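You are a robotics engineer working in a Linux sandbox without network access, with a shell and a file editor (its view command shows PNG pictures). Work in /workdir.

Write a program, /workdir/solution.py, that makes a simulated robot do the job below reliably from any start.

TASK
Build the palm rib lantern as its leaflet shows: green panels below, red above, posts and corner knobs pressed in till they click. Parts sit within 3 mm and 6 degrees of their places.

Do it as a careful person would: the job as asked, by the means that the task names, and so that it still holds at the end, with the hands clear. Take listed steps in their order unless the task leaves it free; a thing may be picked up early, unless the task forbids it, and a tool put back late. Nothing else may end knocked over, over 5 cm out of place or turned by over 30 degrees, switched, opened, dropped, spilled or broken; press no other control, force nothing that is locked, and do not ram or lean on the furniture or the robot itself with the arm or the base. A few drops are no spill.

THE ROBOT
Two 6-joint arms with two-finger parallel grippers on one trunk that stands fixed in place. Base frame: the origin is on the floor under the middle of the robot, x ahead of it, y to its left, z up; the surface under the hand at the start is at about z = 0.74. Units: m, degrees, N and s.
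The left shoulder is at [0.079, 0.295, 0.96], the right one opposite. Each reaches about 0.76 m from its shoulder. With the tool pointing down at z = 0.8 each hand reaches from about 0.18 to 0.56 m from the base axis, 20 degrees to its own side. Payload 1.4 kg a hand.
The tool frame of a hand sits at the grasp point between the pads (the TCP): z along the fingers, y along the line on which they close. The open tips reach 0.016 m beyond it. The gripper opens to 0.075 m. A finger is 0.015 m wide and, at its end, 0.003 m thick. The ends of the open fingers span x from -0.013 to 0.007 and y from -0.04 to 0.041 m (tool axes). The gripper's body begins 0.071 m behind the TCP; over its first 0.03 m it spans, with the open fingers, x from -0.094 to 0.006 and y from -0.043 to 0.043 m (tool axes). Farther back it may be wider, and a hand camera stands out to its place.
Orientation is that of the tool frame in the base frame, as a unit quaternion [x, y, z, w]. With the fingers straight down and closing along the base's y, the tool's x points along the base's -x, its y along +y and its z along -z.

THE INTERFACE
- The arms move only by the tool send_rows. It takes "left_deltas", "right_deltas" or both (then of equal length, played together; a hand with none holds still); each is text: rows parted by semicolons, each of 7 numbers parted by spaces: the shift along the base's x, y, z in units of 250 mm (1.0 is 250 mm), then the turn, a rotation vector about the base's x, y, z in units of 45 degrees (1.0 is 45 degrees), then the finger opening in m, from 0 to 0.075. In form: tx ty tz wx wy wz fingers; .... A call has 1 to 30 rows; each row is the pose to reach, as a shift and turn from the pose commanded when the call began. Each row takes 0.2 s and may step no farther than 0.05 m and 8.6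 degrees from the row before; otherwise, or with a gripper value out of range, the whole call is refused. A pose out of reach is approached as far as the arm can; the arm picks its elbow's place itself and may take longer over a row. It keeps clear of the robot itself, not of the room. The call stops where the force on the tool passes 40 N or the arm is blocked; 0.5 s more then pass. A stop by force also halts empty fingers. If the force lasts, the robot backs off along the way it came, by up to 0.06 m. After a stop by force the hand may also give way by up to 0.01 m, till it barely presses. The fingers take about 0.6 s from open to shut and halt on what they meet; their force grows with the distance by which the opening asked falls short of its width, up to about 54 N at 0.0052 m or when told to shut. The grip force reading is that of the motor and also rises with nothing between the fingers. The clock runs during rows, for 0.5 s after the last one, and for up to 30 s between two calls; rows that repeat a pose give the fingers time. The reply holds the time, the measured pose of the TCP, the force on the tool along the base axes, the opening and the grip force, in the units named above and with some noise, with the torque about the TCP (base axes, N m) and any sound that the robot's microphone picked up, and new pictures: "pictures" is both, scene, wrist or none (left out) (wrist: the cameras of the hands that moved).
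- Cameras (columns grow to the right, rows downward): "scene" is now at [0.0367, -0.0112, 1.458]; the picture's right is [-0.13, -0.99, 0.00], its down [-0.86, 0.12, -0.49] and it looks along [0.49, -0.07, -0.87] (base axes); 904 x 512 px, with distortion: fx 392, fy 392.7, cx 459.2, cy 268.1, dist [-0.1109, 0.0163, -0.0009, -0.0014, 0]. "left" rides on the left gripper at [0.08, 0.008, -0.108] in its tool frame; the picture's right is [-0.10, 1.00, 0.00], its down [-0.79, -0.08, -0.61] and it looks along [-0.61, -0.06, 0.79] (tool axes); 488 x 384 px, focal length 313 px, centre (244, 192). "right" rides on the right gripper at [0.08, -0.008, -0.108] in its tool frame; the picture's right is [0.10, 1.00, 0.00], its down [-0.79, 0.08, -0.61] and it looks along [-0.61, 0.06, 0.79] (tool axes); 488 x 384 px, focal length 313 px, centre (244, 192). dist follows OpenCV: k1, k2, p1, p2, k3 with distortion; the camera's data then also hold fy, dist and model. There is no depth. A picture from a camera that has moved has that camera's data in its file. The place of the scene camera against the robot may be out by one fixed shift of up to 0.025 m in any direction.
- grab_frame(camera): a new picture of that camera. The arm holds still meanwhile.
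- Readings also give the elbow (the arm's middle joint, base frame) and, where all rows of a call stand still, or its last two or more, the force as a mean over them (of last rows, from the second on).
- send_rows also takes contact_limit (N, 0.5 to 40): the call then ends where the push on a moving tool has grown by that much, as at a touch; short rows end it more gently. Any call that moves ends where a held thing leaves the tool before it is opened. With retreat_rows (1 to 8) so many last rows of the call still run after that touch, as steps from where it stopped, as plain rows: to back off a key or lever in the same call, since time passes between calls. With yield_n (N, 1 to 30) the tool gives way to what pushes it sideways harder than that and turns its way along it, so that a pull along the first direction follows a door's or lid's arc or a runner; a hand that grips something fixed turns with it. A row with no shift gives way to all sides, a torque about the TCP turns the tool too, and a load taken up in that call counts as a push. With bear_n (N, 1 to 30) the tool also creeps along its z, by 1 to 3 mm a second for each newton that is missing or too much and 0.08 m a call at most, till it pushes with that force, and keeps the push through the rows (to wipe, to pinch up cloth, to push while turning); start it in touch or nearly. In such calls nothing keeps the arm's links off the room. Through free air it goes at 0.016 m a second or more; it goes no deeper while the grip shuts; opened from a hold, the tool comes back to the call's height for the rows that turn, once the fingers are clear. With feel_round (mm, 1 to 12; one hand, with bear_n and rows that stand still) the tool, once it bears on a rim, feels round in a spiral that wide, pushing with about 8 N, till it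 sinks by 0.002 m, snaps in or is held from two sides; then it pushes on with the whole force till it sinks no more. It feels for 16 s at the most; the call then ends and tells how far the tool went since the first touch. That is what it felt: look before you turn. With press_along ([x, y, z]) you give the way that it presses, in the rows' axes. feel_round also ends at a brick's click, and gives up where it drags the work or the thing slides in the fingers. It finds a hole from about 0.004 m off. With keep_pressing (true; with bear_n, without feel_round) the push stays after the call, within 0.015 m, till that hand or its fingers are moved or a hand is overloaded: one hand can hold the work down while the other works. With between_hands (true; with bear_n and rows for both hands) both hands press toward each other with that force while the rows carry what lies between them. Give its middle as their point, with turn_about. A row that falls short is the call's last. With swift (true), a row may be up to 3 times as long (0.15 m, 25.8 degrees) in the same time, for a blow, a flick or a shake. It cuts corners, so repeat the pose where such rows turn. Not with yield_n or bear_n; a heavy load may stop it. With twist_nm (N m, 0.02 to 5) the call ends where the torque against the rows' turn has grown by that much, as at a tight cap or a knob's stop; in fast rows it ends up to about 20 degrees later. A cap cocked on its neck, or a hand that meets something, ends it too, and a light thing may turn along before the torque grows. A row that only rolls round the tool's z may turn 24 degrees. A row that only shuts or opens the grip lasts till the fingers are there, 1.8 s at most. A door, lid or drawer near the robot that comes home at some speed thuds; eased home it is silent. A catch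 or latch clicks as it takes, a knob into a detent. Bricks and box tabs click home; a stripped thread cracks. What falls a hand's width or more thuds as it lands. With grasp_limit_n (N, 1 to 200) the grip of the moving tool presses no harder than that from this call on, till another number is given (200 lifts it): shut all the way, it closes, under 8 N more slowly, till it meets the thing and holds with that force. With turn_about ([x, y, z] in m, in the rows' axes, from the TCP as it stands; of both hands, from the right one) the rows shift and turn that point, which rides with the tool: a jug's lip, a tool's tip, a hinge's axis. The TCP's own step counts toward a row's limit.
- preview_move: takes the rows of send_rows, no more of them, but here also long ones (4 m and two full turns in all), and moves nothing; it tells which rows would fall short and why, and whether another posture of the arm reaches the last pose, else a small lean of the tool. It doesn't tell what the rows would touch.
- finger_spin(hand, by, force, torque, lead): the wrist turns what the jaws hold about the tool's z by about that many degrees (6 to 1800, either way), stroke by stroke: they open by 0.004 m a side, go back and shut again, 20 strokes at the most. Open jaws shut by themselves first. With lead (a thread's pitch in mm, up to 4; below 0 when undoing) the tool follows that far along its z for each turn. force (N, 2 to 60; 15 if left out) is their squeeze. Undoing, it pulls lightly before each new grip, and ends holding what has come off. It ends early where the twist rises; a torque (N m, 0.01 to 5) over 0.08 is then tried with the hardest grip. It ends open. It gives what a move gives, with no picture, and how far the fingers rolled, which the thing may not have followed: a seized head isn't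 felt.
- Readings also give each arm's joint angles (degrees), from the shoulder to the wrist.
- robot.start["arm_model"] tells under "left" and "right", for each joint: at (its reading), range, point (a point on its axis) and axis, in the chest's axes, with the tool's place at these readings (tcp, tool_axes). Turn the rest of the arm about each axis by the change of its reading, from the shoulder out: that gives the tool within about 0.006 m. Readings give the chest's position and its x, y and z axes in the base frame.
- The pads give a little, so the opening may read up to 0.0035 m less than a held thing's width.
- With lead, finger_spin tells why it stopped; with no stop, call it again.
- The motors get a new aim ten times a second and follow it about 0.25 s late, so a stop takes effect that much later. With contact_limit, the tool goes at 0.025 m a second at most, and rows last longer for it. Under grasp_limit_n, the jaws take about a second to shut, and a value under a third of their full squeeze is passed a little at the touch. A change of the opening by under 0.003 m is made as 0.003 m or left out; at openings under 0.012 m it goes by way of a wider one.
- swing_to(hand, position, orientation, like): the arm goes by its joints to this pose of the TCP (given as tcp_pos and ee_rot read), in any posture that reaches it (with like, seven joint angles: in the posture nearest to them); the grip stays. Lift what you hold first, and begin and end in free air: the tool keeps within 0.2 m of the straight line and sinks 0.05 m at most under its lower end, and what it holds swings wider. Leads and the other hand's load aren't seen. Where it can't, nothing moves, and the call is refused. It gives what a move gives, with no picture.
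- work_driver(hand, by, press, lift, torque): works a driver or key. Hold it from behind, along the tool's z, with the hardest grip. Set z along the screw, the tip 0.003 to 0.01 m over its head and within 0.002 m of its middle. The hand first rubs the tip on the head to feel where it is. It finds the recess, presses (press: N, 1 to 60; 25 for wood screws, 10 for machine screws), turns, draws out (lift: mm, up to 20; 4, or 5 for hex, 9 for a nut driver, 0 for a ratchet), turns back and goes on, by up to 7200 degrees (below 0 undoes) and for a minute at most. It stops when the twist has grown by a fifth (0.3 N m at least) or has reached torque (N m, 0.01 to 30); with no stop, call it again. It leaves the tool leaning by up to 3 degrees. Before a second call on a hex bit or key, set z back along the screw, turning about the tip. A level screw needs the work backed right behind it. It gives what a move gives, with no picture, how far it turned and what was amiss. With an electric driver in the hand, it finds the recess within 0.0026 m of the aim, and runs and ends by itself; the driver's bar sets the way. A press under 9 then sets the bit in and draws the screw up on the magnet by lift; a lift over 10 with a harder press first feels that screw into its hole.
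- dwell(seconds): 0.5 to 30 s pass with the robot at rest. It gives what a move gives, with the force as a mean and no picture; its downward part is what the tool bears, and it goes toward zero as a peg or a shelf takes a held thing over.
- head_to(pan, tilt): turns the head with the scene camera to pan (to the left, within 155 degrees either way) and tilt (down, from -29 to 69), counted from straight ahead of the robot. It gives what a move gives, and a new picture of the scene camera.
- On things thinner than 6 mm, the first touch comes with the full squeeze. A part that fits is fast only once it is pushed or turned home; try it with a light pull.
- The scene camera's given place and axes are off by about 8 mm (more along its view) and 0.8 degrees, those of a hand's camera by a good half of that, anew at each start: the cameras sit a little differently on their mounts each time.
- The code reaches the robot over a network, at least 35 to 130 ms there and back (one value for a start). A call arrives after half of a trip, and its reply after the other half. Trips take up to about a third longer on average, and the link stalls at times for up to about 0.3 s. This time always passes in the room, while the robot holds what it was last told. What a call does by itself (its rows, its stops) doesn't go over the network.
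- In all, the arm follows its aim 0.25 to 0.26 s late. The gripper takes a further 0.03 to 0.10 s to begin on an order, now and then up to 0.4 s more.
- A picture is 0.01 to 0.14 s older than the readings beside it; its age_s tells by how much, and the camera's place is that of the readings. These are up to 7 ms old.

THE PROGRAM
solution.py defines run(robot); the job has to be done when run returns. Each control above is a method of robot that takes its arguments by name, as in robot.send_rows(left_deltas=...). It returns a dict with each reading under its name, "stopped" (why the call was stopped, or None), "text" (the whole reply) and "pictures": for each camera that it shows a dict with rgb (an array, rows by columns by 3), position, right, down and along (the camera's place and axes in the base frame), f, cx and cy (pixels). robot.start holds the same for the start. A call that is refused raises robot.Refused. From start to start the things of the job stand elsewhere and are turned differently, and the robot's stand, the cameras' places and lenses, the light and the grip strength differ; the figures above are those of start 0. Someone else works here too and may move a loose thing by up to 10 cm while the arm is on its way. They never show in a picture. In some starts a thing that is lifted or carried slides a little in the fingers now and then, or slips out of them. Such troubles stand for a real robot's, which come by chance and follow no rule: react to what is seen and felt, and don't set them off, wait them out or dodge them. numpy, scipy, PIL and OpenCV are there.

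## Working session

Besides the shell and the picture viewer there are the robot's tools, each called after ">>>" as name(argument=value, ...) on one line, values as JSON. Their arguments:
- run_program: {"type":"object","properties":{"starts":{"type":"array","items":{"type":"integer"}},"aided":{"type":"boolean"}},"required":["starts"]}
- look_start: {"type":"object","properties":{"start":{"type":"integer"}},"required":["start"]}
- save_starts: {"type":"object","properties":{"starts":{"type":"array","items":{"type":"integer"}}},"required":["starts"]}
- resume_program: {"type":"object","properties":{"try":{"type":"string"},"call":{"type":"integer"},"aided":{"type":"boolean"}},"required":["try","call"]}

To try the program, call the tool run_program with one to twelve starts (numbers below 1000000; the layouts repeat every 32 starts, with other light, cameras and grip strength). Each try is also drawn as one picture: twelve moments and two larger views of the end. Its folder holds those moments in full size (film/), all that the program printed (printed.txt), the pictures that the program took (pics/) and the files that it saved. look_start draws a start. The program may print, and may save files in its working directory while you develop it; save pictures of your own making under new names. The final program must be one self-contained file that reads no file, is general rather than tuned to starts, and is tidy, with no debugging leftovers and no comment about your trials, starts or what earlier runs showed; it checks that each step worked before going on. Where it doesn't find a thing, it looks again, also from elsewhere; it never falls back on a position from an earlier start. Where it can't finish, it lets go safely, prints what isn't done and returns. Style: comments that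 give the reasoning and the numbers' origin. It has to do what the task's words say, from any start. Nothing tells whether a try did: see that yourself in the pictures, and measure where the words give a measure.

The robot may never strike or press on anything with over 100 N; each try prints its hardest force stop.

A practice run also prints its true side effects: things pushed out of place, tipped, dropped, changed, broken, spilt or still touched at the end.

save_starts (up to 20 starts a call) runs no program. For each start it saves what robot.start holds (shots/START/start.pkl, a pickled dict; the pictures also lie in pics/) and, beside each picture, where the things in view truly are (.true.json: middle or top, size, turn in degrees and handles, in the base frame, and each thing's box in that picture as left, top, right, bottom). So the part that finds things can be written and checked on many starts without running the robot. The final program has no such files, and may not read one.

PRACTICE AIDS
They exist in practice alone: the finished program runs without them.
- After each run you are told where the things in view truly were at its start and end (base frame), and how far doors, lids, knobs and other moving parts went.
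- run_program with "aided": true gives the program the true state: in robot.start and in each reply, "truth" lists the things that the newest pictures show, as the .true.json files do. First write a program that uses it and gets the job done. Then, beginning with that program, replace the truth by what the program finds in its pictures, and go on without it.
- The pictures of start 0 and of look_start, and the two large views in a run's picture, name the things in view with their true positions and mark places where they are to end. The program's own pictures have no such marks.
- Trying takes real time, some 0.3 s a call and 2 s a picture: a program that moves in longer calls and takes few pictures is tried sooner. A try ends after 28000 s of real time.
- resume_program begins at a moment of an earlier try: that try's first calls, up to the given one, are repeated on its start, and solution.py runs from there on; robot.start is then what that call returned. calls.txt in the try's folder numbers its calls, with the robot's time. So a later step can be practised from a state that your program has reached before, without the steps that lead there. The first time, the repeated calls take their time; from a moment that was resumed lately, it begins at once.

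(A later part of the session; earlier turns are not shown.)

```bash
cd /workdir && cat src/p3*.py
```

```text
# -------------------------------------------------------------------------------------- vision

def step_up(value, low, high):
    return np.clip((value - low) / (high - low), 0, 1)


def colour_shares(rgb):
    """How well each pixel fits each colour class, from 0 to 1.

    In the plane of log(R/G) and log(G/B) a material keeps its direction from light to shade: red
    weave lies at 15 degrees, brown wood at 40, pale wood at 68, green weave at 112, the table at 220.
    """
    smooth = cv2.GaussianBlur(rgb, (0, 0), 0.6)
    logs = np.log(smooth + 6)
    a, b = logs[..., 0] - logs[..., 1], logs[..., 1] - logs[..., 2]
    hue, strength = np.degrees(np.arctan2(b, a) + np.pi / 3) % 360 - 60, np.hypot(a, b)
    brightness = smooth.mean(2)

    def hues(low, high, least):
        within = step_up(hue, low - 4, low + 4) * step_up(hue, high + 4, high - 4)
        return within * step_up(strength, least / 2, least * 1.5)

    blue = hues(185, 260, 0.12)
    table = np.median(brightness[blue > 0.9]) if (blue > 0.9).mean() > 0.01 else 130.0
    grey = step_up(strength, 0.3, 0.15)
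    return np.stack([blue, hues(-10, 52, 0.12), hues(52, 90, 0.22), hues(90, 150, 0.25), hues(-10, 28, 0.3),
                     grey * (1 - blue) * step_up(brightness, 0.5 * table, 0.8 * table),
                     step_up(strength, 0.4, 0.25) * step_up(brightness, 0.85 * table, 0.65 * table)]).astype(np.float32)


class Picture:
    def __init__(self, data):
        self.rgb = data["rgb"].astype(np.float32)
        self.shares = colour_shares(self.rgb)
        self.light = np.log(cv2.GaussianBlur(self.rgb.mean(2), (0, 0), 0.6) + 20)[None]
        self.size = np.array(self.rgb.shape[1::-1])
        self.focal = np.array([data["f"], data.get("fy", data["f"])])
        self.centre = np.array([data["cx"], data["cy"]]) - 0.5  # the cameras count from a pixel's corner
        self.distortion = data.get("dist", np.zeros(5))
        self.given = shift(*data["position"])
        self.given[:3, :3] = Rotation.from_matrix(np.c_[data["right"], data["down"], data["along"]]).as_matrix()
        self.blinds = np.zeros((0, 4))  # balls over the arms that stand in the picture

    def project(self, points):
        """Pixels of points in the camera's frame; points behind or far beside it land outside."""
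        depth = np.maximum(points[..., 2], 1e-6)
        x, y = np.clip(points[..., 0] / depth, -1.8, 1.8), np.clip(points[..., 1] / depth, -1.8, 1.8)
        k1, k2, p1, p2, k3 = self.distortion
        if k1:
            r = x * x + y * y
            radial = 1 + r * (k1 + r * (k2 + r * k3))
            x, y = (x * radial + 2 * p1 * x * y + p2 * (r + 2 * x * x),
                    y * radial + 2 * p2 * x * y + p1 * (r + 2 * y * y))
        return np.stack([x, y], -1) * self.focal + self.centre

    def shows(self, pixels, border=5):
        return ((pixels > border) & (pixels < self.size - 1 - border)).all(-1)

    def shares_at(self, points, *colours, layers=None):
        """The shares of the given colour classes at the points; 0 outside the picture."""
        pixels = self.project(points)
        u, v = np.moveaxis(np.clip(np.rint(pixels), 0, self.size - 1).astype(int), -1, 0)
        shown = self.shows(pixels, 0)
        return [(self.shares if layers is None else layers)[colour, v, u] * shown for colour in colours]

    def covered(self, things, camera):
        """Mask of the pixels that these things account for, with a rim of one pixel."""
        mask = np.zeros(self.rgb.shape[:2], np.uint8)
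        for thing in things:
            for solid in thing.kind.solids:
                corners = carry(inverse(camera) @ thing.pose, solid.corners)
                if corners[:, 2].min() > 0.01:
                    cv2.fillConvexPoly(mask, cv2.convexHull(np.rint(self.project(corners)).astype(np.int32)), 1)
        return cv2.dilate(mask, np.ones((3, 3), np.uint8))

    def border(self, own, behind, inner, outer):
        """How much the pairs of points look like a thing of one class ending before another.

        Deep shade and a grazing view take the colour out of wood, so the end of the background
        counts as much as the end of the thing's colour; both together count most.
        """
        own_in, behind_in = self.shares_at(inner, own, behind)
        own_out, behind_out = self.shares_at(outer, own, behind)
        ends, begins = own_in * (1 - own_out), behind_out * (1 - behind_in)
        return 0.65 * (ends + begins) - 0.3 * ends * begins

    def contrast(self, inner, outer):
        """How much the pairs of points differ in brightness, from 0 to 1."""
        one, other = (self.shares_at(points, 0, layers=self.light)[0] for points in (inner, outer))
        return step_up(np.abs(one - other), 0.05, 0.5) * (one * other > 0)

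    def colour(self, points):
        """Interpolated RGB at points of shape (rows, columns, 3)."""
        return cv2.remap(self.rgb, self.project(points).astype(np.float32), None, cv2.INTER_LINEAR,
                         borderMode=cv2.BORDER_REPLICATE)


def first_hits(things, eye, targets):
    """Casts rays from the eye through the targets.

    Returns how far each gets, as a share of the way to its target, and the colour and the index
    of the thing that it meets (-1 for none).
    """
    way, colour, met = np.full(len(targets), np.inf), np.full(len(targets), -1), np.full(len(targets), -1)
    for index, thing in enumerate(things):
        to_local = inverse(thing.pose)
        origin = carry(to_local, eye[None])[0]
        rays = carry(to_local, targets) - origin
        heading = unit(rays)
        if not (length(np.cross(heading, origin)) < thing.kind.radius).any():
            continue
        for solid in thing.kind.solids:
            near = np.flatnonzero(length(np.cross(heading, solid.centre - origin)) < solid.radius)
            rate = rays[near] @ solid.planes[:, :3].T + 1e-12
            crossing = -(solid.planes[:, :3] @ origin + solid.planes[:, 3]) / rate
            enters, leaves = np.where(rate < 0, crossing, 0).max(1), np.where(rate > 0, crossing, np.inf).min(1)
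            hit = (enters < leaves) & (enters < way[near])
            way[near[hit]], colour[near[hit]], met[near[hit]] = enters[hit], solid.colour, index
    return way, colour, met


def behind_balls(balls, eye, targets):
    """Whether the way from the eye to each target passes through one of the balls."""
    rays, centres = targets - eye, balls[:, :3] - eye
    nearest = np.clip(rays @ centres.T / (rays ** 2).sum(1)[:, None], 0, 1)
    return (length(nearest[..., None] * rays[:, None] - centres) < balls[:, 3]).any(1)


def edge_frames(kind, eyes, focal):
    """For eye(s) in the kind's frame: which edge samples are outline, which are creases facing the
    eye, and the step in space that moves each of them outward by one pixel."""
    view = kind.points - eyes[..., None, :]
    one, other = (view * kind.one_face).sum(-1) < 0, (view * kind.other_face).sum(-1) < 0
    out = unit(np.cross(kind.steps, view))
    out *= np.where((out * (kind.one_face + kind.other_face)).sum(-1) < 0, -1, 1)[..., None]
    return one != other, one & other & kind.creases, out * length(view)[..., None] / focal


class Outline:
    """The edge samples of a thing that a camera should see, in the thing's own frame.

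    Samples are 'bold' where the colour class changes across the edge: those cannot be taken for a
    shadow's edge, so they alone decide whether the thing is there.
    """

    def __init__(self, thing, others, picture, camera):
        kind, pose = thing.kind, thing.pose
        seen = inverse(camera) @ pose
        eye = inverse(seen)[:3, 3]
        outline, crease, out = edge_frames(kind, eye, picture.focal[0])
        keep = np.flatnonzero((outline | crease) & picture.shows(picture.project(carry(seen, kind.points))))
        points, out = kind.points[keep], out[keep]
        lifted = points + 0.3 * MM * unit(kind.one_face + kind.other_face)[keep]
        probes = carry(pose, np.vstack([lifted, points - 1.5 * out, points + 2.5 * out]))
        things = [thing] + [other for other in others if other is not thing]
        way, colour, met = (a.reshape(3, -1) for a in first_hits(things, camera[:3, 3], probes))
        clear = (way[0] > 0.995) & ((way[1:] > 0.99) | (met[1:] == 0)).all(0)
        clear &= ~behind_balls(picture.blinds, camera[:3, 3], probes[:len(keep)])
        bold = outline[keep] & (colour[1] == kind.colours[keep]) & (colour[2] != colour[1])
        steps = kind.steps[keep]
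        pixels = length(np.cross(steps, unit(points - eye))) / length(out)
        self.points, self.out, self.bold = points[clear], out[clear], bold[clear]
        self.along = unit(steps[clear]) * length(self.out)[:, None]
        self.colours, self.pixels = kind.colours[keep][clear], pixels[clear]
        self.behind = np.where(colour[2] < 0, BLUE, colour[2])[clear]

    def telling(self):
        return self.pixels[self.bold].sum() + 0.2 * self.pixels.sum() > 25

    def search(self, picture, seen, covariance, rng):
        """The twist within the covariance that best lays the edges on changes of colour or brightness.

        Random guesses are drawn ever closer round the best ones, with ever finer probes.
        """
        bold = rng.permutation(np.flatnonzero(self.bold))[:100]
        faint = rng.permutation(np.flatnonzero(~self.bold))[:50]
        weight = min(0.6 * self.pixels[~self.bold].sum() / self.pixels[self.bold].sum(), 0.5) / max(len(faint), 1)
        values, vectors = np.linalg.eigh(covariance)
        root = vectors * np.sqrt(np.maximum(values, 0))
        mean, scatter = np.zeros(6), 1.4 * np.eye(6)
        for _ in range(6):
            draws = np.vstack([mean, mean + rng.standard_normal((1200, 6)) @ scatter.T])
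            poses = seen @ nudge(draws @ root.T)
            probe = np.clip(self.doubt(root @ scatter @ scatter.T @ root.T) / 4, 1.8, 8)
            across_bold, across_faint = ([carry(poses, self.points[chosen] + side * probe * self.out[chosen])
                                          for side in (-1, 1)] for chosen in (bold, faint))
            score = picture.border(self.colours[bold], self.behind[bold], *across_bold).mean(1)
            score += weight * picture.contrast(*across_faint).sum(1)
            best = draws[np.argsort((draws ** 2).sum(1) / 2 - 60 * score)[:30]]
            mean = best[0]
            scatter = np.linalg.cholesky(0.8 * np.cov(best.T) + 0.1 * scatter @ scatter.T)
        return root @ mean

    def slopes(self):
        """Pixels by which each sample moves outward, per unit of the thing's twist."""
        gradient = self.out / (self.out ** 2).sum(1)[:, None]
        return np.c_[gradient, np.cross(self.points, gradient)]

    def doubt(self, covariance):
        """How many pixels the less certain edges may be off."""
        slopes = self.slopes()
        return np.sqrt(np.percentile(((slopes @ covariance) * slopes).sum(1), 80))

    def match(self, picture, seen, reach):
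        """Each sample's offset to the likeliest edge within reach (pixels), and whether it has one."""
        steps = np.arange(-reach - 0.5, reach + 0.6, 0.5)
        lines = self.points[:, None] + self.out[:, None] * steps[:, None]

        def moved(by):
            return carry(seen, lines + by[:, None])

        middle = sum(picture.colour(moved(self.along * k + self.out * 0.5))
                     - picture.colour(moved(self.along * k - self.out * 0.5)) for k in (-1.2, 0, 1.2)) / 3
        slope = length(middle)
        contrast = slope / (picture.colour(moved(0 * self.out)).mean(2) + 40)
        inner, outer = moved(-1.8 * self.out), moved(2.2 * self.out)
        border = picture.border(self.colours[:, None], self.behind[:, None], inner, outer)
        score = np.minimum(contrast, 0.4) * np.where(self.bold[:, None], np.maximum(border, 0.05), 0.3)
        before, peak, after = slope[:, :-2], slope[:, 1:-1], slope[:, 2:]
        score = score[:, 1:-1] * ((peak >= before) & (peak > after))
        rows, best = np.arange(len(lines)), (score * np.exp(-(steps[1:-1] / reach) ** 2)).argmax(1)
        between = 0.25 * (before - after) / np.minimum(before - 2 * peak + after, -1e-6)
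        return steps[best + 1] + between[rows, best], score[rows, best] > 0.025

    def fit(self, picture, seen, covariance, twist):
        """Refines the twist.  Returns it, the normal equations of the edges, and the share that fits."""
        slopes = self.slopes()
        # Neighbouring samples err alike, so every 12 pixels of edge count as one look good to 0.4 pixels.
        worth = np.minimum(self.pixels / 12, 1) / 0.4 ** 2 * np.where(self.bold, 1, 0.5)
        for reach, tolerance in ((4, 2.0), (3, 1.2), (2, 0.8), (2, 0.8)):
            offsets, found = self.match(picture, seen @ nudge(twist), reach)
            wanted = offsets + slopes @ twist
            for _ in range(3):
                weights = found * worth / (1 + ((wanted - slopes @ twist) / tolerance) ** 2) ** 2
                information, pull = slopes.T * weights @ slopes, slopes.T * weights @ wanted
                twist = covariance @ np.linalg.solve(np.eye(6) + information @ covariance, pull)
        fits = found & (np.abs(wanted - slopes @ twist) < 1.2)
        return twist, information, pull, np.average(fits, weights=self.pixels * np.where(self.bold, 1, 0.1))


def propose(kind, rests, picture, camera, known, area):
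    """Likely poses of a kind of thing on the table, best first, each with a score from 0 to 1.

    rests are the ways in which it may lie at the origin, area the ranges of x and y.  A pose scores
    where its outline parts the thing's colour from the table's, or from a thing that is known.
    """
    (_, width, size), to_camera = np.sort(np.ptp(kind.cloud, axis=0)), inverse(camera)
    tile = max(0.048, size / 2)
    covered = picture.covered(known, camera)
    layers = np.stack([picture.shares[kind.colour] * (1 - covered), np.maximum(picture.shares[BLUE], 0.5 * covered),
                       covered])
    within = np.array(box(*[np.arange(-tile / 2, tile / 2, max(0.004, size / 35))] * 2, [0]))
    found = []
    for centre in np.array(box(*[np.arange(low + tile / 2, high + tile / 2, tile) for low, high in area], [TABLE])):
        # Most tiles can be passed over, as they show too little of the colour for the thing's size.
        around = within[:, None] * max(1.5, 1.2 * size / tile) + centre + np.outer([0, 0.5, 1], Z) * min(size, 0.03)
        if picture.shares_at(carry(to_camera, around), 0, layers=layers)[0].mean() < min(0.2, 8 * size * width):
            continue
        for rest in rests:
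            pose = shift(*centre) @ rest
            outline = Outline(SimpleNamespace(kind=kind, pose=pose), [], picture, camera)
            chosen = np.flatnonzero(outline.bold & (outline.colours == kind.colour) & (outline.behind == BLUE))
            chosen = chosen[::1 + len(chosen) // 50]
            if len(chosen) < 6:
                continue
            # From close by, the probes must still span the 4 mm between the places that are tried.
            out = outline.out[chosen]
            probe = unit(out) * np.maximum(length(out) * (3 if size > 0.07 else 1.5), 2 * MM)[:, None]
            inner, outer = (carry(to_camera, carry(pose, outline.points[chosen] + k * probe) + within[:, None])
                            for k in (-1, 1.3))
            own, hidden = picture.shares_at(inner, 0, 2, layers=layers)
            table, = picture.shares_at(outer, 1, layers=layers)
            weights = outline.pixels[chosen] + 1e-6
            # What known things hide counts neither way, up to a half of the outline.
            scores = (own * table) @ weights / np.maximum((1 - hidden) @ weights, weights.sum() / 2)
            found.append((scores.max(), shift(*within[scores.argmax()]) @ pose))
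    best = []
    for score, pose in sorted(found, key=lambda pair: -pair[0]):
        # One edge that reaches into the picture would fit almost anywhere.
        shown = picture.shows(picture.project(carry(to_camera @ pose, kind.cloud))).mean() > 0.6
        new = all(length(pose[:2, 3] - other[:2, 3]) > 0.02 or pose[:3, 2] @ other[:3, 2] < 0.9 for _, other in best)
        if shown and new:
            best.append((score, pose))
    return best
```

```bash
cd /workdir && cat src/p4*.py src/p5*.py
```

```text
# ---------------------------------------------------------------------------- the world's model

class Estimate:
    """Something with unknowns in the filter; slots says where they lie in its state."""

    def __init__(self, world, deviations):
        self.world = world
        self.slots = slice(len(world.covariance), len(world.covariance) + len(deviations))
        world.covariance = np.pad(world.covariance, (0, len(deviations)))
        world.estimates.append(self)
        self.loosen(deviations)

    def loosen(self, deviations):
        self.world.covariance[self.slots, self.slots] += np.diag(np.square(deviations))

    def forget(self, deviations):
        self.world.covariance[self.slots] = self.world.covariance[:, self.slots] = 0
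        self.loosen(deviations)


class Thing(Estimate):
    """A rigid thing that rides on its parent: a rack, the base, a hand, a finger's arm or nothing."""

    def __init__(self, world, kind, local, deviations, parent=None):
        super().__init__(world, deviations)
        self.kind, self.local, self.parent = kind, local, parent
        world.things.append(self)

    @property
    def pose(self):
        return self.local if self.parent is None else self.parent.pose @ self.local

    def jacobian(self):
        """(6, states): the twist of the pose, about the base origin, per error of the state."""
        out = np.zeros((6, len(self.world.covariance))) if self.parent is None else self.parent.jacobian()
        out[:, self.slots] += adjoint(self.pose)
        return out

    def correct(self, change):
        self.local = self.local @ nudge(change)

    def hand_over(self, parent):
        """Gives the thing another parent, and keeps what is known of where it is."""
        pose, before = self.pose, self.jacobian()
        change = np.eye(len(self.world.covariance))
        change[self.slots] = adjoint(inverse(pose)) @ (before if parent is None else before - parent.jacobian())
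        self.world.covariance = change @ self.world.covariance @ change.T
        self.parent, self.local = parent, pose if parent is None else inverse(parent.pose) @ pose

    def loosen_about(self, frame, deviations):
        """Allows for a further twist, with these deviations in the axes of the given pose."""
        root = adjoint(inverse(self.pose) @ frame) * deviations
        self.world.covariance[self.slots, self.slots] += root @ root.T

    def let_slide(self, metres, degrees):
        """Allows for a further slide and turn on the table."""
        self.loosen_about(shift(*self.pose[:3, 3]), on_table(metres, degrees))

    def put(self, parent, local, deviations):
        self.parent, self.local = parent, local
        self.forget(deviations)


class Camera(Estimate):
    """A camera whose given pose is off by an unknown twist; it rides on an arm or on the head."""

    def __init__(self, world, deviations, arm=None):
        super().__init__(world, deviations)
        self.arm, self.error, self.given = arm, np.eye(4), np.eye(4)

    @property
    def pose(self):
        pose = self.given @ self.error
        return pose if self.arm is None else self.arm.pose @ pose

    def jacobian(self):
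        out = np.zeros((6, len(self.world.covariance))) if self.arm is None else self.arm.jacobian()
        out[:, self.slots] += adjoint(self.pose)
        return out

    def correct(self, change):
        self.error = self.error @ nudge(change)


class Linkage(Estimate):
    """Where an arm's tool truly is.

    Each true joint angle is its reading plus an offset, a sag that grows with the load, backlash
    on the side that it came from, and a small drift that fades as the arm moves on.  The arm's
    stand also leans and sits a little off.  The priors allow for the stated 2 to 6 degrees at the
    tool; sag (degrees per N m) and backlash (degrees) are measured with the hand's camera.
    """

    SAG, BACKLASH = np.array([0, 0.05, 0.05, 0.5, 0.6, 0]), np.array([0.12, 0.02, 0, 0.01, 0.01, 0.02])
    DRIFT = np.array([0.04, 0.04, 0.04, 0.06, 0.06, 0.06])
    DEVIATIONS = np.r_[[1.8, 1, 1, 2.5, 2.5, 2.5], [0, 0.08, 0.08, 0.3, 0.5, 0], [0.05] + [0.03] * 5, DRIFT,
                       spread(4 * MM, [0.7, 0.7, 0])]

    def __init__(self, world, side):
        super().__init__(world, self.DEVIATIONS)
        self.side, self.sign = side, SIDES[side]
        self.errors = np.r_[np.zeros(6), self.SAG, self.BACKLASH, np.zeros(6)]
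        self.shoulder = self.leaning = shift(*SHOULDER * [1, self.sign, 1])
        self.read, self.slack = None, np.zeros(6)
        self.camera = Camera(world, spread([3.2 * MM, 3.2 * MM, 6.5 * MM], 0.27), self)
        self.fingers = [Thing(world, kind, np.eye(4), np.zeros(6), self) for kind in FINGERS.values()]

    def error_terms(self, joints, slack):
        return np.hstack([np.eye(6), np.diag(gravity_torques(self.sign, joints)), np.diag(slack), np.eye(6)])

    def reading_for(self, joints):
        return joints - self.error_terms(joints, np.zeros(6)) @ self.errors

    def pose_at(self, joints):
        return self.stand @ tool_pose(self.sign, joints)

    def joints_at(self, pose):
        return joints_for(self.sign, inverse(self.stand) @ pose)

    def as_read(self, joints):
        """Like reading_for(), but rough and for many postures at once."""
        return joints - self.joints + self.read

    def room(self, joints):
        """Degrees left to the nearest end of a joint's range, which holds for its reading."""
        return joint_room(self.as_read(joints))

    def correct(self, change):
        self.errors = self.errors + change[:24]
        self.leaning = self.leaning @ nudge(change[24:])
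        self.stand = self.leaning @ inverse(self.shoulder)
        self.joints = self.read + self.error_terms(self.read, self.slack) @ self.errors
        self.pose = self.pose_at(self.joints)

    def jacobian(self):
        out = np.zeros((6, len(self.world.covariance)))
        by_joint = adjoint(self.stand) @ joint_twists(self.sign, self.joints)
        by_error = by_joint @ np.radians(self.error_terms(self.read, self.slack))
        out[:, self.slots] = np.c_[by_error, adjoint(self.leaning)]
        return out

    def take_readings(self, reply):
        self.opening = reply[self.side + "_opening"]
        for side, finger in zip(FINGERS, self.fingers):
            finger.local = shift(y=side * self.opening / 2)
        axes = Rotation.from_quat(reply[self.side + "_ee_rot"]).as_matrix()
        self.take_pose(reply[self.side + "_tcp_pos"], axes, np.delete(reply[self.side + "_joint angles"], 2))

    def take_pose(self, position, axes, coarse_joints):
        """The joints are worked out from the tool's pose, which is given with more digits."""
        self.read_pose = shift(*position)
        self.read_pose[:3, :3] = axes
        read = joints_for(self.sign, self.read_pose)
        if not joint_room(read) > -5:
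            read = coarse_joints
        if self.read is not None:
            moved = read - self.read
            self.slack = np.clip(self.slack - moved / self.BACKLASH[0], -1, 1)
            self.fade(np.exp(-np.maximum(np.abs(moved) - 0.12, 0).sum() / 25))  # 0.12: the readings' rounding
        self.read = read
        self.correct(np.zeros(30))

    def fade(self, kept, deviations=DRIFT):
        """Keeps only this share of what was known of the drift."""
        drift, kept = slice(self.slots.start + 18, self.slots.start + 24), kept * np.ones(6)
        self.errors = self.errors * np.r_[np.ones(18), kept]
        self.world.covariance[drift] *= kept[:, None]
        self.world.covariance[:, drift] *= kept
        self.world.covariance[drift, drift] += np.diag((1 - kept ** 2) * deviations ** 2)


class World:
    """One extended Kalman filter over the robot's errors and the poses of all things."""

    # What the shapes' models and the pictures' edges cannot be trusted below.
    FLOOR = np.diag(spread(0.15 * MM, 0.08) ** 2)

    def __init__(self):
        self.covariance, self.estimates, self.things = np.zeros((0, 0)), [], []
        self.rng = np.random.default_rng(0)

    def relative(self, thing, other):
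        """Jacobian and covariance of a thing's twist, in its own axes, against something else."""
        jacobian = adjoint(inverse(thing.pose)) @ (thing.jacobian() - other.jacobian())
        return jacobian, jacobian @ self.covariance @ jacobian.T

    def steer(self, thing, other, twist, information, pull):
        """Moves all estimates to agree with a sighting of the thing, off by about this twist against
        the other.  Returns by how much the covariance may shrink for it."""
        measured = inverse(other.pose) @ thing.pose @ nudge(twist)
        total = np.zeros(len(self.covariance))
        for _ in range(3):  # the first errors are degrees, too large for one linear step
            jacobian, covariance = self.relative(thing, other)
            gain = self.covariance @ jacobian.T @ np.linalg.inv(np.eye(6) + information @ (covariance + self.FLOOR))
            left = twist_of(inverse(thing.pose) @ other.pose @ measured)
            change = gain @ (pull + information @ (left + jacobian @ total - twist)) - total
            total += change
            for estimate in self.estimates:
                estimate.correct(change[estimate.slots])
        return gain @ information @ (jacobian @ self.covariance)

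    def absorb(self, *sighting):
        shrunk = self.covariance - self.steer(*sighting)
        self.covariance = (shrunk + shrunk.T) / 2

    def snapshot(self):
        return self.covariance.copy(), [dict(vars(estimate)) for estimate in self.estimates]

    def restore(self, snapshot):
        self.covariance = snapshot[0].copy()
        for estimate, fields in zip(self.estimates, snapshot[1]):
            vars(estimate).update(fields)

    def observe(self, thing, picture, camera, enough=0.55, doubt=np.inf):
        """Fits a thing in a picture and learns from it if enough of its edges fit.

        Returns the share that fits, or None if too little of the thing should be in view, or if its
        edges are more pixels in doubt than given.
        """
        outline = Outline(thing, self.things, picture, camera.pose)
        covariance = self.relative(thing, camera)[1] + self.FLOOR
        if not outline.telling() or outline.doubt(covariance) > doubt:
            return None
        seen, twist = inverse(camera.pose) @ thing.pose, np.zeros(6)
        if outline.doubt(covariance) > 1.5 and outline.bold.sum() >= 4:
            twist = outline.search(picture, seen, covariance, self.rng)
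            # What hides what is worked out anew, with all else moved as that find suggests.
            before, firm = self.snapshot(), np.linalg.inv(self.FLOOR)
            self.steer(thing, camera, twist, firm, firm @ twist)
            outline = Outline(thing, self.things, picture, camera.pose)
            self.restore(before)
            if not outline.telling():
                return None
        twist, information, pull, share = outline.fit(picture, seen, covariance, twist)
        if twist @ np.linalg.solve(covariance, twist) > 60:  # far beyond what was thought possible
            share = 0.0
        if share >= enough:
            self.absorb(thing, camera, twist, information, pull)
        return share

    def evidence(self, thing, picture, camera):
        """How much more the picture's colours are as with the thing than as without it, from -1 to 1.

        None if it would make next to no difference.
        """
        cloud, eye = thing.kind.cloud, camera.pose[:3, 3]
        points = carry(thing.pose, cloud + 0.2 * (cloud.mean(0) - cloud))
        way, own, _ = first_hits([thing], eye, points)
        other_way, other, _ = first_hits([known for known in self.things if known is not thing], eye, points)
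        other, seen = np.where(other < 0, BLUE, other), carry(inverse(camera.pose), points)
        tells = (way < other_way) & (own != other) & picture.shows(picture.project(seen))
        tells &= ~behind_balls(picture.blinds, eye, points)
        if tells.mean() < 0.1:
            return None
        with_it, without = picture.shares_at(seen[tells], own[tells], other[tells])
        return (with_it - without).mean()

    def locate(self, thing, rests, picture, camera, area, enough=0.55, shunned=()):
        """Looks all over the area, but for the shunned places, for a thing on the table; True if it is there."""
        before = self.snapshot()
        known = [other for other in self.things if other is not thing]
        tried = []
        guesses = [(score, pose) for score, pose in propose(thing.kind, rests, picture, camera.pose, known, area)
                   if score > 0.25 and all(length(pose[:3, 3] - place) > 0.015 for place in shunned)]
        lies = tilt_of(rests).max() > 45
        for score, pose in guesses[:12 if lies else 4]:
            # The guess says where it is for this camera; where it is on the table is left open.
            thing.put(None, pose, np.zeros(6))
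            thing.let_slide(0.1, 4 * (len(rests) > 1) + 4 * lies)
            sideways = adjoint(inverse(shift(*pose[:3, 3])) @ pose)[:2] / (4 * MM)
            self.absorb(thing, camera, np.zeros(6), sideways.T @ sideways, np.zeros(6))
            share = self.observe(thing, picture, camera)
            if share is None:  # mostly hidden, so the colours alone must do
                share = 0.55 * (score > 0.6)
            if share >= enough:
                tried.append((share + score + (self.evidence(thing, picture, camera) or 0), self.snapshot()))
            self.restore(before)
        if tried:
            self.restore(max(tried, key=lambda pair: pair[0])[1])
        return bool(tried)


def on_table(metres, degrees):
    """Deviations of a thing that stands on the table, so can only slide and turn."""
    return spread([metres, metres, 0.1 * MM], [0.05, 0.05, degrees])


def upright(kind):
    """The ways in which a kind can stand, in steps of 7.5 degrees."""
    return turn("z", np.arange(-180, 180, 7.5) / kind.turns)[::kind.turns] if kind.turns else np.eye(4)[None]


def fallen(kind):
    """The ways in which a part can come to rest after a fall; only a post cannot stay standing."""
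    step = 7.5 if kind.turns else 20
    lying = turn("z", np.arange(0, 180 if kind in PANELS.values() else 360, step)) @ LYING[kind]
    return lying if kind is POST else np.vstack([upright(kind), lying])


# -------------------------------------------------------------------------------------- motion

def between(start, end, shares):
    """Poses on the straight way from one pose to another."""
    poses = shift(*(start[:3, 3] + np.outer(shares, end[:3, 3] - start[:3, 3])).T)
    whole = Rotation.from_matrix(end[:3, :3] @ start[:3, :3].T).as_rotvec()
    poses[:, :3, :3] = Rotation.from_rotvec(np.outer(shares, whole)).as_matrix() @ start[:3, :3]
    return poses


def ease(share):
    return 0.15 * share + 0.85 * share ** 2 * (3 - 2 * share)


def step_sizes(poses):
    """Metres and degrees from each pose to the next."""
    steps = twist_of(inverse(poses[:-1]) @ poses[1:])
    return length(steps[:, :3]), np.degrees(length(steps[:, 3:]))


def in_rows(start, poses):
    """The poses, with more put in wherever a step is longer than a row may be (50 mm, 8.6 degrees)."""
    way = np.array([start, *poses])
    metres, degrees = step_sizes(way)
    counts = np.maximum(metres / 0.049, degrees / 8.5).astype(int) + 1
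    return np.vstack([between(a, b, np.arange(1, count + 1) / count) for a, b, count in zip(way, poses, counts)])


class Arm(Linkage):
    """Moves one arm by true poses: it plans round the things and undoes the readings' errors."""

    # Swung out to the side, clear of the scene camera's view and of the other arm.
    PARKED = np.array([-60.0, -10, 100, 80, 90, 0])
    # Shoulder, elbow and wrist with the hand drawn up high over all things.
    RAISED = np.array([-8.0, 75, 75])
    # Shoulder and elbow are shaken against each other, so that the tool itself hardly moves.
    SHAKE = np.array([1, 1, -1, 1, 1, 1])
    # N m per radian, from the torques read against the joints' lag while pressing.
    STIFFNESS = np.array([80, 80, 80, 10, 10, 10])

    def __init__(self, bench, side):
        super().__init__(bench, side)
        self.bench, self.other, self.held, self.held_width = bench, None, None, 0.0
        self.take_readings(bench.robot.start)
        self.camera.given = inverse(self.read_pose) @ Picture(bench.robot.start["pictures"][side]).given
        self.command, self.grip, self.astray = self.read_pose, self.opening, False
        self.lead = np.zeros(6)  # how far the joints' command has been found to need to run ahead
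        self.stops = []  # poses of the tool that have led to trouble; later plans shun them

    # ---- room

    def gaps(self, joints, opening=None, skip=(), load=None, others=None, higher=0.0):
        """The least gap to anything, for each row of true joint angles and with the arm so much higher.

        load is a kind and its pose in the tool frame, to be carried along.  others are the postures
        of the other arm to allow for, if not the present one.
        """
        joints = np.atleast_2d(joints)
        opening = self.opening if opening is None else opening
        hand = bare = hand_balls(self.sign, opening)
        if load:
            hand = np.vstack([hand, np.c_[carry(load[1], load[0].cloud), np.zeros(len(load[0].cloud))]])
        links = link_balls(self.sign, joints)
        points = np.concatenate([carry(self.pose_at(joints), hand[:, :3]), carry(self.stand, links[:, :10, :3])], 1)
        flat = np.asfortranarray(points.reshape(-1, 3) + higher * Z)
        deck = DECK.gaps(self.stand, flat)
        gaps = np.minimum(flat[:, 2] - TABLE, deck)
        for thing in self.world.things:
            if len(thing.kind.blocks) and thing not in skip and thing is not self.held:
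                gaps = np.minimum(gaps, thing.kind.gaps(thing.pose, flat))
        gaps = (gaps.reshape(len(joints), -1) - np.r_[hand[:, 3], links[0, :10, 3]]).min(1)
        close = deck.reshape(len(joints), -1)[:, :len(bare)].min(1) < FAR
        if close.any():
            gaps[close] = np.minimum(gaps[close], self.leeway(self.as_read(joints[close]), opening, higher))
        return np.minimum(gaps, self.apart(joints, others))

    def leeway(self, commands, opening, higher=0.0):
        """How much nearer to itself the robot would let the hand come, for each row of commanded joints."""
        hand = hand_balls(self.sign, opening)
        points = carry(tool_pose(self.sign, commands), hand[:, :3]) + higher * Z
        gaps = KEEP_OUT.gaps(np.eye(4), points.reshape(-1, 3)).reshape(len(commands), -1) - hand[:, 3]
        return gaps.min(1) - KEEP_OUT_GAP

    def apart(self, joints, others=None):
        """The gap to the other arm alone."""
        links = link_balls(self.sign, joints)
        others = link_balls(self.other.sign, self.other.joints if others is None else others).reshape(-1, 4)
        gaps = length(links[:, :, None, :3] - others[:, :3]) - links[:, :, None, 3] - others[:, 3]
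        return np.minimum(gaps.min((1, 2)) - 0.005, FAR)

    def blinds(self):
        """Balls over all of the arm but the fingers, whose shape is known better."""
        hand = hand_balls(self.sign, 0.0)
        hand = np.vstack([hand[hand[:, 3] > 0], np.array(box([-80, -45, -10], [-35, 0, 35], [-88], [25])) * MM])
        links = link_balls(self.sign, self.joints)[:10]
        return np.vstack([np.c_[carry(self.pose, hand[:, :3]), hand[:, 3]], links])

    def load(self):
        return self.held and (self.held.kind, self.held.local)

    def route(self, goal, margin):
        """Corners of a way in joint space to the goal that keeps the margin, except near its ends."""
        start = self.joints
        ends = self.gaps([start, goal], load=self.load())
        places = self.pose_at(np.array([start, goal]))[:, :3, 3]

        def clear(a, b):
            path = a + np.outer(np.linspace(0, 1, 2 + int(np.abs(b - a).max() / 1.5)), b - a)
            away = length(self.pose_at(path)[:, None, :3, 3] - places)
            needed = np.minimum((ends - 1.5 * MM + 0.15 * away).min(1), margin)
            return all((self.gaps(path[k::5], load=self.load()) >= needed[k::5]).all()
                       for k in (2, 0, 3, 1, 4) if k < len(path))  # by fifths, as most blocked ways fail at once

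        def onward(tree):
            """Steps to try from a tree of ways: up from its root at first, then at random from any end."""
            root = tree[0][0]
            for k in (1, 2, 3, 4):
                yield tree[0], self.joints_at(shift(z=0.04 * k) @ self.pose_at(root))
                yield tree[0], np.r_[root[0], root[1:4] + k / 4 * (self.RAISED - root[1:4]), root[4:]]
            for _ in range(120):
                way = tree[rng.integers(len(tree))]
                step = rng.normal(0, [20, 12, 15, 20, 15, 25]) + np.r_[0, (self.RAISED - way[-1][1:4]) / 2, 0, 0]
                yield way, way[-1] + rng.uniform(0.15, 1) * step

        def straightened(corners):
            for k in range(len(corners) - 1, 1, -1):
                if clear(corners[0], corners[k]):
                    return [corners[k]] + straightened(corners[k:])
            return corners[1:2] and corners[1:2] + straightened(corners[1:])

        if clear(start, goal):
            return [goal]
        outs, ins, rng = [[start]], [[goal]], self.world.rng
        for steps in zip(onward(outs), onward(ins)):
            for (way, end), tree, others in zip(steps, (outs, ins), (ins, outs)):
                if self.room(end) > 1 and clear(way[-1], end):
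                    tree.append(way + [end])
                    for other in sorted(others, key=lambda other: length(other[-1] - end))[:3]:
                        if clear(end, other[-1]):
                            out, into = (tree[-1], other) if tree is outs else (other, tree[-1])
                            return straightened(out + into[::-1])
        if margin > 0.015:
            return self.route(goal, margin / 2)
        self.stops.append(self.pose_at(goal))
        raise Trouble(f"no clear way for the {self.side} arm")

    # ---- moves

    def send(self, poses, grip=None, pressing=False, **options):
        """Plays commanded poses as rows, and returns whether all were played.

        Only a hand that is pressing may be stopped on the way.
        """
        self.grip = float(np.clip(self.grip if grip is None else grip, 0, 0.075))
        poses = in_rows(self.command, poses)
        for first in range(0, len(poses), 30):
            part = np.array([self.command, *poses[first:first + 30]])
            turns = Rotation.from_matrix(part[1:, :3, :3] @ self.command[:3, :3].T).as_rotvec(degrees=True)
            rows = np.c_[(part[1:, :3, 3] - self.command[:3, 3]) / 0.25, turns / 45, np.full(len(turns), self.grip)]
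            text = "; ".join(" ".join(f"{value:.6f}" for value in row) for row in rows)
            reply = self.bench.call("send_rows", **{self.side + "_deltas": text}, **options)
            stopped = reply["stopped"] or next((reply[key] for key in reply if "out of reach" in key), None)
            self.command = self.left_at(part, stopped) if stopped else part[-1]
            if stopped:
                self.astray, self.lead = True, np.zeros(6)
                self.other.astray |= bool(reply["stopped"])
                break
        self.check_hold()
        self.other.check_hold()
        if stopped:
            self.stops.append(self.pose)
            if not pressing:
                raise Trouble(f"the {self.side} arm did not get all the way ({stopped})")
        return not stopped

    def left_at(self, poses, message):
        """About where the command is after a call that ended early: a row that falls short leaves it
        as far on as it could get, and a stop leaves it at the reading."""
        short = re.search(r"row (\d+).*short by ([\d.]+) m", str(message))
        if not short:
            return self.read_pose
        row = poses[int(short[1]) - 1:][:2]
        return between(*row, [max(1 - float(short[2]) / max(step_sizes(row)[0][0], MM), 0)])[0]

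    def check_hold(self):
        # The pads give, so the opening reads up to 3.5 mm under the width.
        if self.held and not -4 * MM < self.opening - self.held_width < 2 * MM:
            part, self.held = self.held, None
            part.hand_over(None)
            self.bench.lose(part, dropped=True)
            raise Trouble(f"the fingers stand {self.opening / MM:.0f} mm apart, so do not hold the {part.kind.name}")

    def regain(self):
        """Ties the command to a known pose again, which only swing_to takes.  Needs free air."""
        if self.astray:
            self.bench.call("swing_to", hand=self.side, position=self.command[:3, 3].tolist(),
                            orientation=Rotation.from_matrix(self.command[:3, :3]).as_quat().tolist())
            self.astray = False

    def command_for(self, joints):
        if self.room(joints) < -5:
            raise Trouble(f"out of the {self.side} arm's reach")
        return tool_pose(self.sign, self.reading_for(joints) + self.lead)

    def travel(self, goal, margin=0.03, grip=None):
        """Goes to these true joint angles through free air."""
        self.regain()
        self.lead = np.zeros(6)
        start, poses = joints_for(self.sign, self.command), []
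        for corner in self.route(goal, margin):
            corner = self.reading_for(corner)
            for count in itertools.count(2):
                # Easing in and out, and a pause at each corner, keep the lagging arm on its way.
                share = np.linspace(0, 1, count)
                leg = tool_pose(self.sign, start + np.outer(ease(share), corner - start))
                metres, degrees = step_sizes(leg)
                if metres.max() < 0.046 and degrees.max() < 8.2 and metres[-1] < 0.012:
                    break
            start, poses = corner, poses + list(leg[1:]) + [leg[-1]]
        # For half a second after a brisk stop the hand can be degrees from its reading.
        self.send(poses + poses[-1:] * 2, grip)

    def glide(self, pose, step=0.01, **options):
        """Goes straight to a true pose, by so many metres a row."""
        end = self.command_for(self.joints_at(pose))
        metres, degrees = step_sizes(np.array([self.command, end]))
        count = int(max(metres[0] / step, degrees[0] / 4)) + 1
        self.send(between(self.command, end, ease(np.r_[1:count + 1, count, count] / count)), **options)

    def set_grip(self, opening, **options):
        self.send([self.command] * 2, grip=opening, **options)

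    def miss(self, pose, points):
        """How far points of the tool are from where they would be at this pose; height counts less."""
        return length((carry(self.pose, points) - carry(pose, points)) * [1, 1, 0.4]).max()

    def strain(self, force, read):
        """How far the joints' commands must run ahead of their readings for the tool to push so hard.

        The wrist is so soft that a command straight down would bend it and shove the work aside.
        """
        wrench = np.r_[force, np.cross(tool_pose(self.sign, read)[:3, 3], force)]
        return np.degrees(joint_twists(self.sign, read).T @ wrench / self.STIFFNESS)

    def pulse(self, force):
        """Pushes with a force that swells and ebbs in one call, as a strained arm at rest counts as
        blocked.  False if the robot cuts it short."""
        swell = np.r_[1:11, 10:-1:-1, 0] / 10
        joints = joints_for(self.sign, self.command) + np.outer(swell, self.strain(force, self.read))
        return self.send(tool_pose(self.sign, joints), pressing=True)

    def shiver(self, poses, amplitudes, push=0.0):
        """Goes along true poses with the joints' commands shaken to and fro by so many degrees, and
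        bearing down with so many newtons.

        Friction holds each joint up to 0.6 degrees short of its command.  A shake of that size frees
        them all and hardly shows at the tool.
        """
        joints = self.joints_at(poses)
        if self.room(joints).min() < -5:
            raise Trouble(f"out of the {self.side} arm's reach")
        shake = np.outer(amplitudes * np.resize([1, 1, -1, -1], len(poses)), self.SHAKE)
        joints = joints + self.reading_for(joints[-1]) - joints[-1] + self.lead + self.strain(-push * Z, self.read)
        self.send(tool_pose(self.sign, np.vstack([joints + shake, joints[-1]])))
        # The shake leaves the backlash somewhere in the middle.
        self.slack = np.zeros(6)
        self.fade([0.7, 0.9, 0.9, 0.9, 0.9, 0.9], np.maximum(self.DRIFT, 0.7 * self.BACKLASH))
        self.correct(np.zeros(30))

    def settle(self, pose, points, within, tries=4):
        """Brings the tool to a true pose close by.  Every move ends with a chance error of about half
        a millimetre, so only a part of what a dying shake leaves is added to the next command."""
        for attempt in range(tries):
            if self.miss(pose, points) < within:
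                return
            if attempt:
                self.lead = np.clip(self.lead + 0.4 * (self.joints_at(pose) - self.joints), -0.5, 0.5)
            elif self.miss(pose, points) > 0.006:
                self.glide(pose)
            self.shiver(np.array([pose] * 28), np.linspace(0.7, 0.1, 28))

    def park(self):
        if np.abs(self.joints - self.PARKED).max() > 8:
            self.travel(self.PARKED)
```

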